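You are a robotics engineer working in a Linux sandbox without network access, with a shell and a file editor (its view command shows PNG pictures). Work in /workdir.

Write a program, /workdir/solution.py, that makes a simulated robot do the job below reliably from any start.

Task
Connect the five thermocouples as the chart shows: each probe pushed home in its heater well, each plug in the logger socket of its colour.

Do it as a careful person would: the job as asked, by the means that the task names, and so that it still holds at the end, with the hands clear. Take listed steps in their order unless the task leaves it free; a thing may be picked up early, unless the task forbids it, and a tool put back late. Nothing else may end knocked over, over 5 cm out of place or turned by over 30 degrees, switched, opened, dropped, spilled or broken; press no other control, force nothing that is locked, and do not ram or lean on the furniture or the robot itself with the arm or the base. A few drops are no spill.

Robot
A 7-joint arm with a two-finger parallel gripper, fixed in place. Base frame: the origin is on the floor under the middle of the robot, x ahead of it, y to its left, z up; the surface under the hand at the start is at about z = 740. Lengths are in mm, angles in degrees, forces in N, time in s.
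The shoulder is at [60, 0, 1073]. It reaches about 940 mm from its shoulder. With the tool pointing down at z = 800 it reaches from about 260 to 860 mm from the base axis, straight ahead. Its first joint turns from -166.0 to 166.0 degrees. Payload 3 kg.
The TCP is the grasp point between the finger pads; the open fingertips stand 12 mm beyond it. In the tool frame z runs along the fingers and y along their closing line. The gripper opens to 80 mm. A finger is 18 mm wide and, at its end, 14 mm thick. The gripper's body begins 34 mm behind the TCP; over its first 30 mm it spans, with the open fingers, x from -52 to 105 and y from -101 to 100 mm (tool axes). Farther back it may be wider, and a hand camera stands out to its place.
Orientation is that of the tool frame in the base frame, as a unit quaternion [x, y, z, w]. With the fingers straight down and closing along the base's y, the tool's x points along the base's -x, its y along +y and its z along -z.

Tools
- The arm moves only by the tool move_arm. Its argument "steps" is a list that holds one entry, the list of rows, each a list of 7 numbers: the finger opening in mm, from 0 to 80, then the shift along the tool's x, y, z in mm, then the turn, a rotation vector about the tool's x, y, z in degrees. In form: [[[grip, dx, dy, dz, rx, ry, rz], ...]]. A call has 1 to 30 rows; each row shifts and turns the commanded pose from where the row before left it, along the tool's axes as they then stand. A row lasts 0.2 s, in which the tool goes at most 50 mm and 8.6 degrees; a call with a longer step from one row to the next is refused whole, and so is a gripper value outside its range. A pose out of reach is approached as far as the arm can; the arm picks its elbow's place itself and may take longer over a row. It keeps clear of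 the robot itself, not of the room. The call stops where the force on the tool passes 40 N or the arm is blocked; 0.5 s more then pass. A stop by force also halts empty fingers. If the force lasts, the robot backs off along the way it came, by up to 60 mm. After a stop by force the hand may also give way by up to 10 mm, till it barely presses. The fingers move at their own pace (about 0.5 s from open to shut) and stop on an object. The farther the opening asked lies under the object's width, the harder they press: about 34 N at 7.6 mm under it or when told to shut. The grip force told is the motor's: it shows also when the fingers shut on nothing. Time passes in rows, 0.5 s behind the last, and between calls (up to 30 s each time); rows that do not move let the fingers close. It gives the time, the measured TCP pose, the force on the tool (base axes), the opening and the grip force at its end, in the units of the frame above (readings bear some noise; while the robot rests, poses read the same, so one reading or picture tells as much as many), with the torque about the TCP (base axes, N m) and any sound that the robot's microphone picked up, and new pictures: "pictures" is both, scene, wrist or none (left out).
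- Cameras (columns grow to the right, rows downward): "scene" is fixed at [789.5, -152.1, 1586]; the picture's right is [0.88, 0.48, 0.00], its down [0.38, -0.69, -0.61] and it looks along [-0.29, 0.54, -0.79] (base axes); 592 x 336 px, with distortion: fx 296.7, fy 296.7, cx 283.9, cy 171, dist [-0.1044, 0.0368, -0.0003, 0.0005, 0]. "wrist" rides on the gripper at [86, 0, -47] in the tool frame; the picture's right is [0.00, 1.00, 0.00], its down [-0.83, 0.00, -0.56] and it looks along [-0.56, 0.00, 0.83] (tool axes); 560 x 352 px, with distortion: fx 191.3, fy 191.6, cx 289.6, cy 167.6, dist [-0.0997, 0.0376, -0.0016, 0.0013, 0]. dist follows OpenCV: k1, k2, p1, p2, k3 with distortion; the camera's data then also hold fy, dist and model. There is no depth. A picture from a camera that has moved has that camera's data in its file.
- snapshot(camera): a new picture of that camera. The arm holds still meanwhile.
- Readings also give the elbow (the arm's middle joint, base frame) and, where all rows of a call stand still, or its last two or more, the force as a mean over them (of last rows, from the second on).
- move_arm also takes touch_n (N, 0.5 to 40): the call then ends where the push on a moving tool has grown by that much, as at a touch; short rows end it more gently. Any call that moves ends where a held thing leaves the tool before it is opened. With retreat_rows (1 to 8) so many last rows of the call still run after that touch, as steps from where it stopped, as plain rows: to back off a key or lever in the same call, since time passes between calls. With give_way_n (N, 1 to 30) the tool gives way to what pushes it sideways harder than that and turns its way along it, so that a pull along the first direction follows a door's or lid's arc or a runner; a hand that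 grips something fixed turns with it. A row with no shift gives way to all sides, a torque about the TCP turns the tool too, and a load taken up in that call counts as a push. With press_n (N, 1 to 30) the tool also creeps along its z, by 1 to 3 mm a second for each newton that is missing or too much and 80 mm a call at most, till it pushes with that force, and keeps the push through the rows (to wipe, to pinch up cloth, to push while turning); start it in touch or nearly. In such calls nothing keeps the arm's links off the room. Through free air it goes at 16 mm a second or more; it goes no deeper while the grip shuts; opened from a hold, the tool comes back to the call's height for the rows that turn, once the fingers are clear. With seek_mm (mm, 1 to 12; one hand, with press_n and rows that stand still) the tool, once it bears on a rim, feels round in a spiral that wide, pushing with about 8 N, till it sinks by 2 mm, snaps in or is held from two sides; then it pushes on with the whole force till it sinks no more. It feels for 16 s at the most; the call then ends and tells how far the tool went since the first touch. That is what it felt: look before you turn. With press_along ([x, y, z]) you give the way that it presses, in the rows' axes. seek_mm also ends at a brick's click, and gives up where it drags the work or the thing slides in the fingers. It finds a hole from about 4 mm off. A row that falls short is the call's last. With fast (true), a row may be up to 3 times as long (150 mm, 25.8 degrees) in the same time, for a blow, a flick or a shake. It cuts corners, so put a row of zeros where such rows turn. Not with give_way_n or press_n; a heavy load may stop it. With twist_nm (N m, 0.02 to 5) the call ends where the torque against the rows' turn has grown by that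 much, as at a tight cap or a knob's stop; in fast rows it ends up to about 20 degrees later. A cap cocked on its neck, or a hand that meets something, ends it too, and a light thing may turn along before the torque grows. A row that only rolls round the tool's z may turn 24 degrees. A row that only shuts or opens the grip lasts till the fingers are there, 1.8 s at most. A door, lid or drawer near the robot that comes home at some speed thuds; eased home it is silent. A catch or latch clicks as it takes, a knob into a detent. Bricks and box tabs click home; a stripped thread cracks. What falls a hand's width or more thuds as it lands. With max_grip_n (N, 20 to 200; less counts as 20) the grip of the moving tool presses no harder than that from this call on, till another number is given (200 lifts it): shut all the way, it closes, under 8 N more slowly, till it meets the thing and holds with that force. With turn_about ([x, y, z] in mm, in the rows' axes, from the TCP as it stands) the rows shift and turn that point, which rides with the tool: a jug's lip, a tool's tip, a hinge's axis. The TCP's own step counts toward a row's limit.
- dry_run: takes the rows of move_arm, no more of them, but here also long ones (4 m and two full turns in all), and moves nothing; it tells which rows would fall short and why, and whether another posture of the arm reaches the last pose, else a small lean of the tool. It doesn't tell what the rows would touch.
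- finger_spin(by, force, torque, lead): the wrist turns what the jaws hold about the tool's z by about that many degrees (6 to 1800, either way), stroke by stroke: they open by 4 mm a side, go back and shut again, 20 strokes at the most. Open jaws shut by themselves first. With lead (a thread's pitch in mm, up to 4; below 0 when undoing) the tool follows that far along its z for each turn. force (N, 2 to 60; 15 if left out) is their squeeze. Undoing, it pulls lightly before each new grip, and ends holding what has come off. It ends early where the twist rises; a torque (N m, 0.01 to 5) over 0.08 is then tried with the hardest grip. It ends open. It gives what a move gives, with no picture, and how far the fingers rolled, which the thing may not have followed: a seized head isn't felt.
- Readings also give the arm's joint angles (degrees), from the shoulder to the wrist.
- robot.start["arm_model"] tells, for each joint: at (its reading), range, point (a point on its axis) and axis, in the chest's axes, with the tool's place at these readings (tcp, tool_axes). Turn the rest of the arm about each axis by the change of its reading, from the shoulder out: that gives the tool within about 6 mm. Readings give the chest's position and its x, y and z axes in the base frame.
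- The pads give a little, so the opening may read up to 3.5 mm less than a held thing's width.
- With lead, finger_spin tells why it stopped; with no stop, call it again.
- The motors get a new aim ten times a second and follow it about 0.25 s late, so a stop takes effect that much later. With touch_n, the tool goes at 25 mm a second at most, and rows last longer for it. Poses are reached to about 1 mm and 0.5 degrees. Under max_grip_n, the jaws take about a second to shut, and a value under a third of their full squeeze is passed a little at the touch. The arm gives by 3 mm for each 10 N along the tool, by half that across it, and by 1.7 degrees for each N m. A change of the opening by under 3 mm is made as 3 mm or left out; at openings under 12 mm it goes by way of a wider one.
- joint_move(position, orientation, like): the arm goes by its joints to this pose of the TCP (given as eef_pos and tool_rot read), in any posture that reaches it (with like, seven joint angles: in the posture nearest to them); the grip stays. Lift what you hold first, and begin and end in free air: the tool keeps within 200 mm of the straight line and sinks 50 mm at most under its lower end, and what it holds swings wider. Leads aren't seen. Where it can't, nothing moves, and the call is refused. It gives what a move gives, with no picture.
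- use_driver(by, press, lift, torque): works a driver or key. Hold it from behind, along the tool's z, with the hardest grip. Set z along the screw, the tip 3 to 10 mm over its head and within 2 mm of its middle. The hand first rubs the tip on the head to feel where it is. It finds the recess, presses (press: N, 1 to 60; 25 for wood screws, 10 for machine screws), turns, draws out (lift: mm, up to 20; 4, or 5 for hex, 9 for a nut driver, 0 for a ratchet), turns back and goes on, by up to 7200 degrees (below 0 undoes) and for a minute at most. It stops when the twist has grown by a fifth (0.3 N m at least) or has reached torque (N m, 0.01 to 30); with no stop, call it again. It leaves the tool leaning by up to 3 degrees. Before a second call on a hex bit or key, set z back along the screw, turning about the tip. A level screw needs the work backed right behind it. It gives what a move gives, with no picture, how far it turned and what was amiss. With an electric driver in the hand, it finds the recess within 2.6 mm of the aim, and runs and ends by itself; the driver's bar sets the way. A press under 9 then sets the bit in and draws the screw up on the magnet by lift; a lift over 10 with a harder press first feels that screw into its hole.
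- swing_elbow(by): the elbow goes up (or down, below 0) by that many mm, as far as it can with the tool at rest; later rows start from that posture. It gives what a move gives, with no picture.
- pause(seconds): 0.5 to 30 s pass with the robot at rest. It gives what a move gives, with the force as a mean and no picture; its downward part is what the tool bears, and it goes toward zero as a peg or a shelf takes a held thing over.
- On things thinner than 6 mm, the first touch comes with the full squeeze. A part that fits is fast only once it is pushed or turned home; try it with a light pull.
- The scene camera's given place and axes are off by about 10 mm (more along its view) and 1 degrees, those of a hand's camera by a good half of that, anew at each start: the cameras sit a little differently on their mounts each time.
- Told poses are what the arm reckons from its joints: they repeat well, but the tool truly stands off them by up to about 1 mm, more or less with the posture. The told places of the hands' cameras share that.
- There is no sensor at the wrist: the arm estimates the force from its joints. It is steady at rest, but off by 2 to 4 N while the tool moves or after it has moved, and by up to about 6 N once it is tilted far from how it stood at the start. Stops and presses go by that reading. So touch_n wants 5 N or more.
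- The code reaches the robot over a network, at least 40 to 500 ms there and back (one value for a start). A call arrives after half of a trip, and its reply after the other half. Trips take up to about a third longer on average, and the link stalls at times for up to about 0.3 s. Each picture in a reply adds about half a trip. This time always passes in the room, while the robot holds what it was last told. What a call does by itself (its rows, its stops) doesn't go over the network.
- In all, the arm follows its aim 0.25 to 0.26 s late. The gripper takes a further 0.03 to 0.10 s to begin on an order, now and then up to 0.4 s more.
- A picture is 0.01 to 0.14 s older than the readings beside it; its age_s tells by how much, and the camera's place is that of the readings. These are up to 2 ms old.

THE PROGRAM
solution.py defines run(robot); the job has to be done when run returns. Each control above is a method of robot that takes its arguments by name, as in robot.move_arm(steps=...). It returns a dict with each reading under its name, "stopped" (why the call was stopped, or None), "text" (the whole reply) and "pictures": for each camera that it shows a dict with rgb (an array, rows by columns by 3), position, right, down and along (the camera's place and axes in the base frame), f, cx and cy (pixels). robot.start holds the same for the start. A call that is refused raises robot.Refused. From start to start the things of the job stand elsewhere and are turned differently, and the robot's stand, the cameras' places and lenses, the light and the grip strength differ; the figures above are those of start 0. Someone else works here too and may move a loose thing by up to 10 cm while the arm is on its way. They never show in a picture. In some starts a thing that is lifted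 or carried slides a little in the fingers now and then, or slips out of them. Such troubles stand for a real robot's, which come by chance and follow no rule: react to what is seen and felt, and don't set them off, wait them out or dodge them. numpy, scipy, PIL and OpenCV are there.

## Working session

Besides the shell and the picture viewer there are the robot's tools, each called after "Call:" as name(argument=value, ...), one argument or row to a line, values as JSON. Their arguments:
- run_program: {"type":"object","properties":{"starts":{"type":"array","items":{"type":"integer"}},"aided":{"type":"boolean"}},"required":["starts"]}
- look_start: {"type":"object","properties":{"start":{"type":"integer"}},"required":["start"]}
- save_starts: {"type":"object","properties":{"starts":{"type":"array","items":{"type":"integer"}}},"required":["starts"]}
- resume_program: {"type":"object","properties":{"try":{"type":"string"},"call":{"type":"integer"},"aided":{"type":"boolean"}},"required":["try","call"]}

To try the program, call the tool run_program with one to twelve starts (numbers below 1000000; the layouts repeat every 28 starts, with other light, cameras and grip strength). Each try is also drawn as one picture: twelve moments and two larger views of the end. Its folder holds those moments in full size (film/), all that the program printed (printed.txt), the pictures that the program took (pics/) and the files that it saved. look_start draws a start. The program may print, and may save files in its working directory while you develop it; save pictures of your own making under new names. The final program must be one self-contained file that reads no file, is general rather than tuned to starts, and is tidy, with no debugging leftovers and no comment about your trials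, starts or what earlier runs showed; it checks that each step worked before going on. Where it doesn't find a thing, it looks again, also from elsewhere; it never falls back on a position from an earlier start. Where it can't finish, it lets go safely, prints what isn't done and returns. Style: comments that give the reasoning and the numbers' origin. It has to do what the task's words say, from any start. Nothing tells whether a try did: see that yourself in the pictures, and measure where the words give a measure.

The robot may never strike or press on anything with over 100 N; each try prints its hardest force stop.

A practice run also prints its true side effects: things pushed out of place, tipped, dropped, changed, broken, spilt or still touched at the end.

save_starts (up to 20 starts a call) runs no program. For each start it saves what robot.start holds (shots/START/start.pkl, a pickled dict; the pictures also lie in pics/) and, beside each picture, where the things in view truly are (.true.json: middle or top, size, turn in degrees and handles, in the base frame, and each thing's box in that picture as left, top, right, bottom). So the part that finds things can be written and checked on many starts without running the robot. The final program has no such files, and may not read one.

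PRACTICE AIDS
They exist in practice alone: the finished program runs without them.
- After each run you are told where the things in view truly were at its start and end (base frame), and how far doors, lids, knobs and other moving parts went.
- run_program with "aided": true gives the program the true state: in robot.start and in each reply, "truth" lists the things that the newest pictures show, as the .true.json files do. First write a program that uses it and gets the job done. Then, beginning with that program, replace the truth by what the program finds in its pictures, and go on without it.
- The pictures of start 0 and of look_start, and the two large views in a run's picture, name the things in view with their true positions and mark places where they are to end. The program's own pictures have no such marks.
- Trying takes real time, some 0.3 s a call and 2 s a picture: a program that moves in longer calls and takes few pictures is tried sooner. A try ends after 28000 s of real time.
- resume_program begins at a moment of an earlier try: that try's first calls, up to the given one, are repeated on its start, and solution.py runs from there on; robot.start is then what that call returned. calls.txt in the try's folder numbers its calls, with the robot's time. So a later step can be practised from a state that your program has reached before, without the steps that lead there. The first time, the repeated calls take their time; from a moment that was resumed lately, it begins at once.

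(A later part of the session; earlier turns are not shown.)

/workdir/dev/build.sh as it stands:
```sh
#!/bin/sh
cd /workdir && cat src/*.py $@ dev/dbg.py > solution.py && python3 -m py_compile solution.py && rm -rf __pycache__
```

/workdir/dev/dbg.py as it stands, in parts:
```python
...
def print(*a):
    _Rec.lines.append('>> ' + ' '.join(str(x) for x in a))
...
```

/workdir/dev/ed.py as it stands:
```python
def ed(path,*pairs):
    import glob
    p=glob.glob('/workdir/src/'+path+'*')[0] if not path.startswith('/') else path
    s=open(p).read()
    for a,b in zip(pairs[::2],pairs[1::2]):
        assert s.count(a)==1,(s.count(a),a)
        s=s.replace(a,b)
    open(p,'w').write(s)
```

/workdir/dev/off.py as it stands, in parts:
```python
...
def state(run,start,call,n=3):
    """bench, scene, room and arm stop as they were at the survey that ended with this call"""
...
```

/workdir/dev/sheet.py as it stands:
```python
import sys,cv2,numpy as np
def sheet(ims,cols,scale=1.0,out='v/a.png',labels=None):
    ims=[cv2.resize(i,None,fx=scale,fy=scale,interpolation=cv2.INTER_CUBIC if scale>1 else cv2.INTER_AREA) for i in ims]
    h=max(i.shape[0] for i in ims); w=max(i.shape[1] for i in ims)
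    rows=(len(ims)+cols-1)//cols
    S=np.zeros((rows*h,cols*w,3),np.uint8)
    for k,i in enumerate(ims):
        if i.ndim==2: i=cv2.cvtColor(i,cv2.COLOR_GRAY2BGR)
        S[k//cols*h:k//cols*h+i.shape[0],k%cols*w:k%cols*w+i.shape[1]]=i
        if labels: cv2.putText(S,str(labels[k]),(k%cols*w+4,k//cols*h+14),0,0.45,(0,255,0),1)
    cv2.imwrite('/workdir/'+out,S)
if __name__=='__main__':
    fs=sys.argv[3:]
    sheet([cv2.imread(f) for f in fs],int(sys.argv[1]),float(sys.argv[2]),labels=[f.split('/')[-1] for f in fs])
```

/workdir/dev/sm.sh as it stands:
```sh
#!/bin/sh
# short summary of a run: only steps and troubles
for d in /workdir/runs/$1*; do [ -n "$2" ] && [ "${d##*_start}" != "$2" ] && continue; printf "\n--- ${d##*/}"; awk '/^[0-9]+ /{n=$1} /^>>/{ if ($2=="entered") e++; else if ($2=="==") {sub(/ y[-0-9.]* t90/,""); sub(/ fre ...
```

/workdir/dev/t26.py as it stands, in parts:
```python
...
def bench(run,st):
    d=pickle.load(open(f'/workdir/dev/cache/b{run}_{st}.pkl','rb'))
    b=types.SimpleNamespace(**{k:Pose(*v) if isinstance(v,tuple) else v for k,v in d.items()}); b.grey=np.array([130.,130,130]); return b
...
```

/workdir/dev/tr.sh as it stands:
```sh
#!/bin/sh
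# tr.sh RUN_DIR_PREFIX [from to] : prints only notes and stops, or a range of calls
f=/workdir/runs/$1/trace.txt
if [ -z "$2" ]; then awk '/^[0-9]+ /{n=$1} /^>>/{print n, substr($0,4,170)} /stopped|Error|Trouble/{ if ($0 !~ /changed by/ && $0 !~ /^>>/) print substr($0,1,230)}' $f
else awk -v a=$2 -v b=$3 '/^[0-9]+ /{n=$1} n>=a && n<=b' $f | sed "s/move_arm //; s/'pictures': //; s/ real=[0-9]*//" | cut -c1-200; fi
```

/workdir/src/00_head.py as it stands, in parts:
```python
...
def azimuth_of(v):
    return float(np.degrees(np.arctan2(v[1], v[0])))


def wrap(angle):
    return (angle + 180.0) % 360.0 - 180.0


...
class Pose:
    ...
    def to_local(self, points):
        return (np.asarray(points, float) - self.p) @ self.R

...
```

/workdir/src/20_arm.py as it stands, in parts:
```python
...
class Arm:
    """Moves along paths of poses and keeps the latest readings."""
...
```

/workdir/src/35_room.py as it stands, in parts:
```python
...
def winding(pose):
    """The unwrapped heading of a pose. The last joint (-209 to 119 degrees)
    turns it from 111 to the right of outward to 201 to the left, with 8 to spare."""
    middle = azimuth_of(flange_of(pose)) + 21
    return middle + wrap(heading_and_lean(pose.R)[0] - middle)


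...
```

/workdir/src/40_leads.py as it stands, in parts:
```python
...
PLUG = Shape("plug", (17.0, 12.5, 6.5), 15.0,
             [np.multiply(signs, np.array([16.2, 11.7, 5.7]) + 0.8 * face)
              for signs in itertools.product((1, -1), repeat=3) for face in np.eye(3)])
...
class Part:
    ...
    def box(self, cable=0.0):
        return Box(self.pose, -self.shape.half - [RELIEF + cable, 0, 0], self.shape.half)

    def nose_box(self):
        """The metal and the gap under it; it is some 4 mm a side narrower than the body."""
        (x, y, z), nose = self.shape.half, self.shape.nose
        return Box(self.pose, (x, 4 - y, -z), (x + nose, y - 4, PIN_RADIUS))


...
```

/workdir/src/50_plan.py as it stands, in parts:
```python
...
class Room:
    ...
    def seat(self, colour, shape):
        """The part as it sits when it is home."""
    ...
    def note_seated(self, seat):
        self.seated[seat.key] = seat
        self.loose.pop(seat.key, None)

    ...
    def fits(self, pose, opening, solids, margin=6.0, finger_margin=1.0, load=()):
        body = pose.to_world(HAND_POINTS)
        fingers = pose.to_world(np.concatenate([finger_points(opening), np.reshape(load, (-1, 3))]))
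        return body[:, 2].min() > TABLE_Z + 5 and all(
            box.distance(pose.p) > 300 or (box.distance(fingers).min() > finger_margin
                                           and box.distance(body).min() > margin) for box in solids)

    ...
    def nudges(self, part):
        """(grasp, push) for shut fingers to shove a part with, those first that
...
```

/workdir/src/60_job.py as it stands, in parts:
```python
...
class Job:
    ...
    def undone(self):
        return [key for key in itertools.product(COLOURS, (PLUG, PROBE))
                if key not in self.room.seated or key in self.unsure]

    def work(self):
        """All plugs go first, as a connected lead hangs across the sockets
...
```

View /workdir/v/a.png

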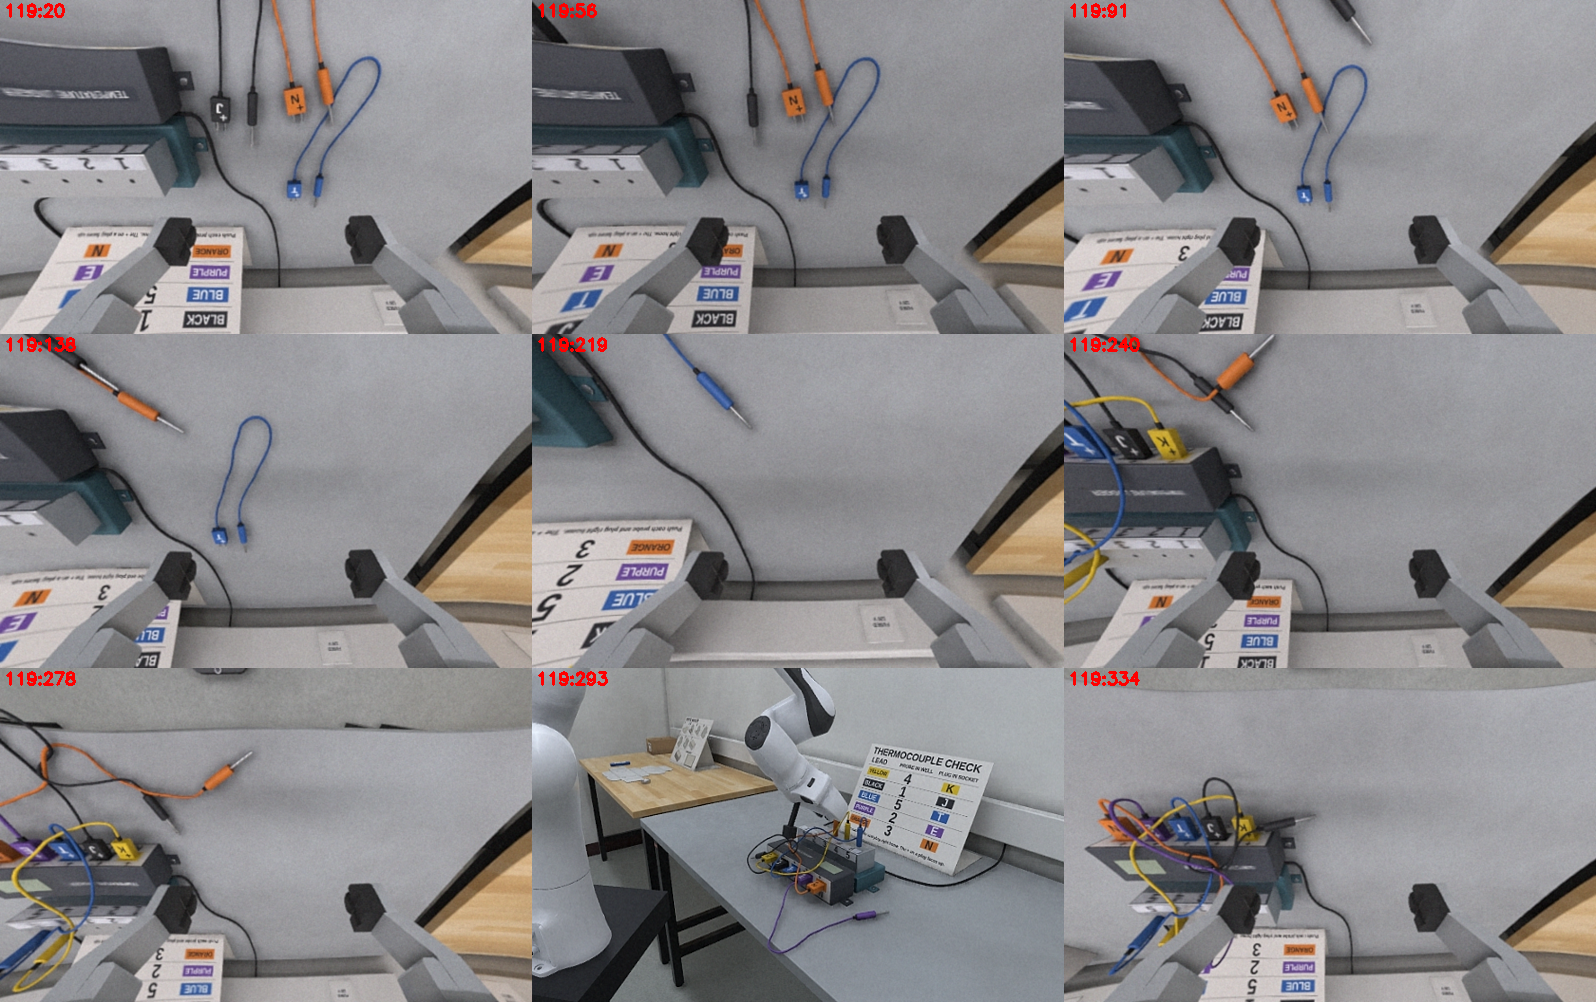

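```bash
cd /workdir/dev; cp -r ../src src_r038; python3 - <<'E'
from ed import ed
ed('60','''                distances = np.linalg.norm(leg - [-90, 0, 0], axis=1)
                outward[colour] = np.copysign(distances[0] + distances.min(), leg[0, 1]) / 2
''','''                distances = np.linalg.norm(leg - [-90, 0, 0], axis=1)
                # A plug under the next lead, some 100 mm on, would be threaded through it, so it waits.
                outward[colour] = np.copysign((distances[0] + distances.min()) / 2 + 100 * part.covered, leg[0, 1])
''')
ed('50','''    def solids(self, but=None):
        """The first 25 mm of cable on a seated part are too stiff to push aside."""
        loose, seated = ([part for part in parts.values() if but is None or part.key != but.key]
                         for parts in (self.loose, self.seated))
        return (self.fixed + [part.box(25.0) for part in seated]
                + [box for part in loose for box in (part.box(), part.nose_box())])
''','''    def solids(self, but=None, loose_too=True):
        """The first 25 mm of cable on a seated part are too stiff to push aside."""
        loose, seated = ([part for part in parts.values() if but is None or part.key != but.key]
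                         for parts in (self.loose, self.seated))
        return (self.fixed + [part.box(25.0) for part in seated]
                + [box for part in loose if loose_too for box in (part.box(), part.nose_box())])
''','''    def nudges(self, part):
        """(grasp, push) for shut fingers to shove a part with, those first that
        gain the most room. At 4 mm up they pass over cables, but not under a tip."""
        solids, own, facing = self.solids(part), (part.box(), part.nose_box()), azimuth_of(self.bench.logger.x)
''','''    def nudges(self, part, alone):
        """(grasp, push) for shut fingers to shove a part with, alone or with the
        loose parts in its way; those first that gain the most room. At 4 mm up
        the fingers pass over cables, but not under a tip."""
        solids, facing = self.solids(part, alone), azimuth_of(self.bench.logger.x)
        standing = self.solids(part) + [part.box(), part.nose_box()]
''','''                if self.fits(start, 0, own, finger_margin=2) and all(''','''                if self.fits(start, 0, standing, finger_margin=2) and all(''')
ed('60','''        plans = (plan for plan in self.room.nudges(part) if not any(map(plan[0].resembles, self.failed)))
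''','''        plans = (plan for alone in (True, False) for plan in self.room.nudges(part, alone)
                 if not any(map(plan[0].resembles, self.failed)))
''')
E
cat > t47.py <<'E'
from off import *
for st,c in ((519,175),(519,303),(127,192),(127,353)):
    L,b,sc,room,here,part=state(38,st,c)
    print(st,c,{(k[0],k[1].name):b.logger.to_local(p.pose.p).round().tolist() for k,p in room.loose.items() if k[0]=='purple'})
    for alone in (True,False):
        t=time.time(); pl=list(itertools.islice(room.nudges(part,alone),5))
        print(alone,round(time.time()-t,1),[(b.logger.to_local(g.pose.p).round().tolist(),(p@b.logger.R).round().tolist(),round(wrap(winding(g.pose)-45))) for g,p in pl])
E
python3 t47.py
```

```text
519 175 {('purple', 'plug'): [-3.0, -150.0, 7.0], ('purple', 'probe'): [-35.0, -135.0, 7.0]}
True 0.6 []
False 1.3 [([34.0, -165.0, 18.0], [-87.0, -23.0, 0.0], 90), ([35.0, -171.0, 16.0], [-90.0, 0.0, 0.0], -90), ([31.0, -162.0, 18.0], [-90.0, 0.0, 0.0], 90), ([34.0, -178.0, 16.0], [-87.0, 23.0, 0.0], -90), ([40.0, -172.0, 18.0], [-97.0, 26.0, 0.0], 90)]
519 303 {('purple', 'plug'): [1.0, -148.0, 7.0], ('purple', 'probe'): [-29.0, -132.0, 7.0]}
True 0.8 []
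False 1.3 [([34.0, -164.0, 18.0], [-87.0, -23.0, 0.0], 90), ([35.0, -170.0, 16.0], [-90.0, 0.0, 0.0], -90), ([33.0, -161.0, 18.0], [-90.0, 0.0, 0.0], 90), ([34.0, -178.0, 16.0], [-87.0, 23.0, 0.0], -90), ([42.0, -171.0, 18.0], [-97.0, 26.0, 0.0], 90)]
127 192 {('purple', 'plug'): [-2.0, -150.0, 6.0], ('purple', 'probe'): [-34.0, -137.0, 7.0]}
True 0.6 []
False 1.2 [([32.0, -157.0, 18.0], [-78.0, -45.0, 0.0], 90), ([34.0, -165.0, 18.0], [-87.0, -23.0, 0.0], 90), ([36.0, -170.0, 16.0], [-90.0, 0.0, 0.0], -90), ([32.0, -162.0, 18.0], [-90.0, 0.0, 0.0], 90), ([34.0, -178.0, 16.0], [-87.0, 23.0, 0.0], -90)]
127 353 {('purple', 'plug'): [-1.0, -149.0, 6.0], ('purple', 'probe'): [-30.0, -144.0, 7.0]}
True 0.8 []
False 1.1 [([32.0, -157.0, 18.0], [-78.0, -45.0, 0.0], 90), ([35.0, -164.0, 18.0], [-87.0, -23.0, 0.0], 90), ([36.0, -170.0, 16.0], [-90.0, 0.0, 0.0], -90), ([32.0, -161.0, 18.0], [-90.0, 0.0, 0.0], 90), ([35.0, -178.0, 16.0], [-87.0, 23.0, 0.0], -90)]
```

```bash
cd /workdir/dev; cat mkres2.py; cat mkres.py; ./tr.sh 038_start519 168 176; sed -n 168,176p ../runs/038_start519/calls.txt | cut -c1-150
```

```text
from pf import *
def txt(run,st):
    b=pbench(run,st)
    return 'types.SimpleNamespace(%s)'%', '.join('%s=%s'%(k,'Pose(%r,np.array(%r))'%(v.p.tolist(),v.R.tolist()) if isinstance(v,Pose) else 'np.array(%r)'%v.tolist() if k=='grey' else repr({a:int(c) for a,c in v.items()})) for k,v in vars(b).items())
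open('pre.py','w').write('''

import types
def Bench(arm):
    b = %s if arm.reply["clock"] > 1000 else %s
    arm.mount = b.mount
    return b
def run(robot):
    job = Job(Arm(robot))
    late = robot.start["clock"] > 1000
    key = ("black", PROBE) if late else ("yellow", PLUG)
    for k in itertools.product(COLOURS, (PLUG, PROBE) if late else (PLUG,)):
        if k != key: job.room.note_seated(job.room.seat(*k))
    job.survey(job.bench.logger.at(0, 130, 0) if late else job.bench.logger.at(100, -270, 0))
    job.connect(key)
    job.connect(key)
'''%(txt(34,108),txt(34,114)))
from off import *
L,b=bench_of(int(sys.argv[1]),int(sys.argv[2]))
s=', '.join('%s=%s'%(k,'Pose(%r,np.array(%r))'%(v.p.tolist(),v.R.tolist()) if isinstance(v,Pose) else repr({a:int(c) for a,c in v.items()})) for k,v in vars(b).items())
open('pre.py','w').write('\n\nimport types\ndef Bench(arm):\n    b = types.SimpleNamespace(%s)\n    arm.mount = b.mount; b.grey = np.full(3, 150.0)\n    return b\n'%s)
168 n=10 {'touch_n': 8} t=519.4 p=[485.9, 459.0, 785.0] F=[-1.2, -0.9, 0.4] w=24.1 q=[43, 37, 1, 121, -19, 1, 18]  stopped in row 10: the force on the tool changed by as much as was ask
>> entered 0 0 6.1 [-1.5  0.2  0.4]
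169 n=22 {'touch_n': 22.0} t=522.7 p=[492.7, 465.9, 785.0] F=[-0.6, 0.5, -0.3] w=24.1 q=[42, 37, 2, 118, -19, 3, 18] snap stopped in row 13: the force on the tool changed by as much as was ask
>> pushed -0.8 [-0.1  0.8 -0.3] snap
170 n=16 {'touch_n': 33.0} t=525.0 p=[492.8, 465.9, 784.6] F=[-0.4, -2.3, -0.6] w=24.1 q=[42, 38, 2, 118, -19, 3, 18]  stopped in row 9: the force on the tool changed by as much as was aske
>> pushed -0.8 [-1.9 -1.3 -0.6] snap
171 n=1 {} t=526.0 p=[492.5, 466.3, 785.2] F=[-0.3, -0.4, -1.7] w=34.3 q=[42, 38, 2, 119, -19, 2, 18]  
172 n=7 {'both'} t=528.0 p=[478.9, 453.0, 836.9] F=[0.6, -2.3, -2.0] w=34.3 q=[40, 28, 4, 125, -18, 5, 17]  
>> out 0.0 T[ 1 -2  0] y-45.0 t90
173 n=10 {'wrist'} t=530.9 p=[537.0, 299.3, 1003.1] F=[-0.1, -1.8, 0.5] w=79.8 q=[20, 7, 11, 120, -1, 52, -12]  
174 n=7 {'wrist'} t=533.1 p=[655.6, 321.3, 943.1] F=[-1.3, -1.0, -0.4] w=79.8 q=[20, 30, 9, 95, -6, 54, -13]  
175 n=6 {'wrist'} t=535.2 p=[556.7, 392.0, 943.6] F=[0.9, -1.5, 0.0] w=79.8 q=[27, 22, 12, 107, -6, 50, -3]  
>> == purple plug [  -3. -150.    7.] -71 0.74 free 104.0 T[ 2  0 -1] y-116.0 t90
>> purple plug: there is no way to take it
176 n=1 {} t=541.8 p=[556.8, 392.0, 943.6] F=[0.8, -1.4, 0.0] w=79.8 q=[27, 22, 12, 107, -6, 50, -3]  
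168 519.4 s move_arm
169 522.7 s move_arm
170 525.0 s move_arm
171 526.0 s move_arm
172 528.0 s move_arm
173 530.9 s move_arm
174 533.1 s move_arm
175 535.2 s move_arm
176 541.8 s move_arm
```

```bash
cd /workdir/dev; python3 mkres.py 38 519; cat >> pre.py <<'E'
def run(robot):
    job = Job(Arm(robot))
    for c in ("black", "yellow", "orange", "blue"): job.room.note_seated(job.room.seat(c, PLUG))
    job.take_stock = lambda f=job.take_stock: f() and ["purple"]
    job.work()
    print(job.undone())
E
./build.sh dev/pre.py
```

```text
(no output)
```

Call:
resume_program(
  try="038_start519",
  call=172,
  aided=true,
)

```text
start 519: the program ran to its end; ended at 1143 s after 204 calls; force stops 0; side effects: none; picture: runs/039_start519/film.png
truly, at the start (base frame, mm): yellow thermocouple lead middle [617.0, 261.0, 742.0]; thermocouple plug middle [746.0, 306.0, 746.0], turned -80.0 degrees; thermocouple probe middle [759.0, 264.0, 747.0], turned -80.0 degrees; black thermocouple lead middle [294.0, 478.0, 742.0]; thermocouple plug middle [385.0, 580.0, 747.0], turned -33.0 degrees; thermocouple probe middle [351.0, 608.0, 747.0], turned -33.0 degrees; blue thermocouple lead middle [93.0, 758.0, 742.0]; thermocouple plug middle [228.0, 779.0, 746.0], turned -72.0 degrees; thermocouple probe middle [219.0, 822.0, 747.0], turned -72.0 degrees; purple thermocouple lead middle [723.0, 290.0, 747.0]; thermocouple plug middle [746.0, 423.0, 746.0], turned -20.0 degrees; thermocouple probe middle [789.0, 413.0, 747.0], turned -20.0 degrees; orange thermocouple lead middle [396.0, 616.0, 742.0]; thermocouple plug middle [468.0, 732.0, 746.0], turned -23.0 degrees; thermocouple probe middle [429.0, 754.0, 747.0], turned -23.0 degrees
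truly, at the end (base frame, mm): yellow thermocouple lead middle [515.0, 521.0, 826.0]; thermocouple plug middle [431.0, 537.0, 776.0], turned -45.0 degrees; thermocouple probe middle [633.0, 546.0, 837.0], turned -71.0 degrees; black thermocouple lead middle [460.0, 598.0, 796.0]; thermocouple plug middle [464.0, 503.0, 776.0], turned -45.0 degrees; thermocouple probe middle [544.0, 635.0, 837.0], turned 138.0 degrees; blue thermocouple lead middle [553.0, 518.0, 825.0]; thermocouple plug middle [498.0, 470.0, 776.0], turned -45.0 degrees; thermocouple probe middle [662.0, 516.0, 837.0], turned 139.0 degrees; purple thermocouple lead middle [525.0, 512.0, 824.0]; thermocouple plug middle [531.0, 437.0, 776.0], turned -45.0 degrees; thermocouple probe middle [573.0, 605.0, 837.0], turned -28.0 degrees; orange thermocouple lead middle [521.0, 512.0, 817.0]; thermocouple plug middle [564.0, 404.0, 776.0], turned -46.0 degrees; thermocouple probe middle [603.0, 575.0, 837.0], turned 168.0 degrees
>> [] real 1395
```

```bash
cd /workdir/dev; ./sm.sh 039
```

```text
--- 039_start519
9 purple plug [-2 -150 7] -71 0.74 free 106 | 10 nudge [34 -165 18] [-87 -23 0]
19 purple plug [-55 -150 7] -103 0.76 | 22 shift [-80 -280 7] -15 w 45.0
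35 purple plug [-53 -150 7] -103 0.85 | e1 NOSNAP | e0 snap out 0.0
53 purple probe [-101 -276 7] -76 0.91 | e1 snap out 0.2
70 blue probe [-3 357 7] 60 0.91 | e1 snap out 0.0
90 orange probe [31 211 7] 40 0.91 | 95 shift [-80 160 7] -45 w 14.0
108 orange probe [-79 162 7] -2 0.9 | e4 snap out 0.2
137 yellow probe [-15 -180 13] -71 0.91 T[2 2 -4] y70 t82 | 142 shift [-80 -260 7] 0 w 14.0
155 yellow probe [-82 -256 7] -88 0.91 | e1 snap out 0.0
172 black probe [-58 239 7] 25 0.86 T[0 -3 0] | e4 snap out 0 | 204 []
```

```bash
cd /workdir; ls runs/037_start119 runs/037_start119/* | head -40; cat runs/037_start119/printed.txt; cat dev/pf.py
```

```text
runs/037_start119/calls.txt
runs/037_start119/film.png
runs/037_start119/printed.txt
runs/037_start119/solution.py

runs/037_start119:
calls.txt
film.png
printed.txt
solution.py
black probe: it is nowhere to be seen
black probe: it is nowhere to be seen
black probe: it is nowhere to be seen
black probe: it is nowhere to be seen
black probe: it is nowhere to be seen
black probe: it is nowhere to be seen
black probe: it is nowhere to be seen
black probe: it is nowhere to be seen
black probe: it is nowhere to be seen
black probe: it is nowhere to be seen
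black probe: it is nowhere to be seen
black probe: it is nowhere to be seen
Not home: black probe
from off import *
import os,types
def pics(run,st): return sorted(int(os.path.basename(f).split('_')[0]) for f in glob.glob(f'/workdir/runs/{run:03d}_start{st}/pics/*_wrist.png'))
def pic(run,st,n,cam='wrist'):
    f=f'/workdir/runs/{run:03d}_start{st}/pics/{n:03d}_{cam}'
    d=json.load(open(f+'.json')); d['rgb']=cv2.imread(f+'.png')[...,::-1].copy(); return d
_c={}
def cam_in_tool():
    if not _c:
        L=pickle.load(open('/workdir/runs/033_start12/log.pkl','rb')); r=L[2][2]; p=dict(r['pictures']['wrist'],rgb=np.zeros((2,2,3)))
        _c[0]=pose_of(r).inverse()@View(p).told
    return _c[0]
def pview(run,st,n,mount=None,opening=80):
    d=pic(run,st,n); return View(d,mount,View(d).told@cam_in_tool().inverse(),opening)
def pbench(run,st):
    f=f'/workdir/dev/cache/p{run}_{st}.pkl'
    if not os.path.exists(f):
        it=iter(pics(run,st)[1:]); arm=types.SimpleNamespace(mount=Pose(np.zeros(3),np.eye(3)),can_follow=lambda *a:True)
        arm.look=lambda *a:pview(run,st,next(it),arm.mount)
        arm.robot=types.SimpleNamespace(start=dict(pictures={c:pic(run,st,0,c) for c in('wrist','scene')}))
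        b=Bench(arm)
        pickle.dump({k:(v.p,v.R) if isinstance(v,Pose) else v for k,v in dict(logger=b.logger,heater=b.heater,chart=b.chart,socket_of=b.socket_of,well_of=b.well_of,mount=arm.mount,grey=b.grey).items()},open(f,'wb'))
    return types.SimpleNamespace(**{k:Pose(*v) if isinstance(v,tuple) else v for k,v in pickle.load(open(f,'rb')).items()})
def pstate(run,st,n,seated=()):
    b=pbench(run,st); idx=[i for i in pics(run,st) if i<=n][-3:]
    sc=Scene([Sight(pview(run,st,i,b.mount),b) for i in idx],b); room=Room(b)
    for k in seated: room.seated[k]=room.seat(*k)
    for key in itertools.product(COLOURS,(PLUG,PROBE)):
        if key not in room.seated:
            p=sc.find(*key)
            if p: p.free=sc.free_length(p); room.loose[key]=p
    P=sc.sights[-1].view.tool
    return b,sc,room,(P,winding(P))
if __name__=='__main__':
    run,st=int(sys.argv[1]),int(sys.argv[2])
    if sys.argv[3]=='list':
        b=pbench(run,st); lo,hi=map(int,sys.argv[4:6])
        print(' '.join('%d%s'%(n,str(b.logger.to_local(pview(run,st,n).tool.p).round().astype(int).tolist()).replace(' ','')) for n in pics(run,st) if lo<=n<=hi))
    else:
        cols,k=int(sys.argv[3]),float(sys.argv[4]); ims=[]
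        for n in map(int,sys.argv[5:]):
            im=cv2.resize(bgr(pic(run,st,n)['rgb']),None,fx=k,fy=k,interpolation=cv2.INTER_CUBIC); cv2.putText(im,f'{st}:{n}',(4,16),0,.55,(0,0,255),2); ims.append(im)
        while len(ims)%cols: ims.append(ims[0]*0)
        cv2.imwrite('/workdir/v/a.png',np.vstack([np.hstack(ims[i:i+cols]) for i in range(0,len(ims),cols)]))
```

```bash
cd /workdir/dev; ./build.sh
```

```text
(no output)
```

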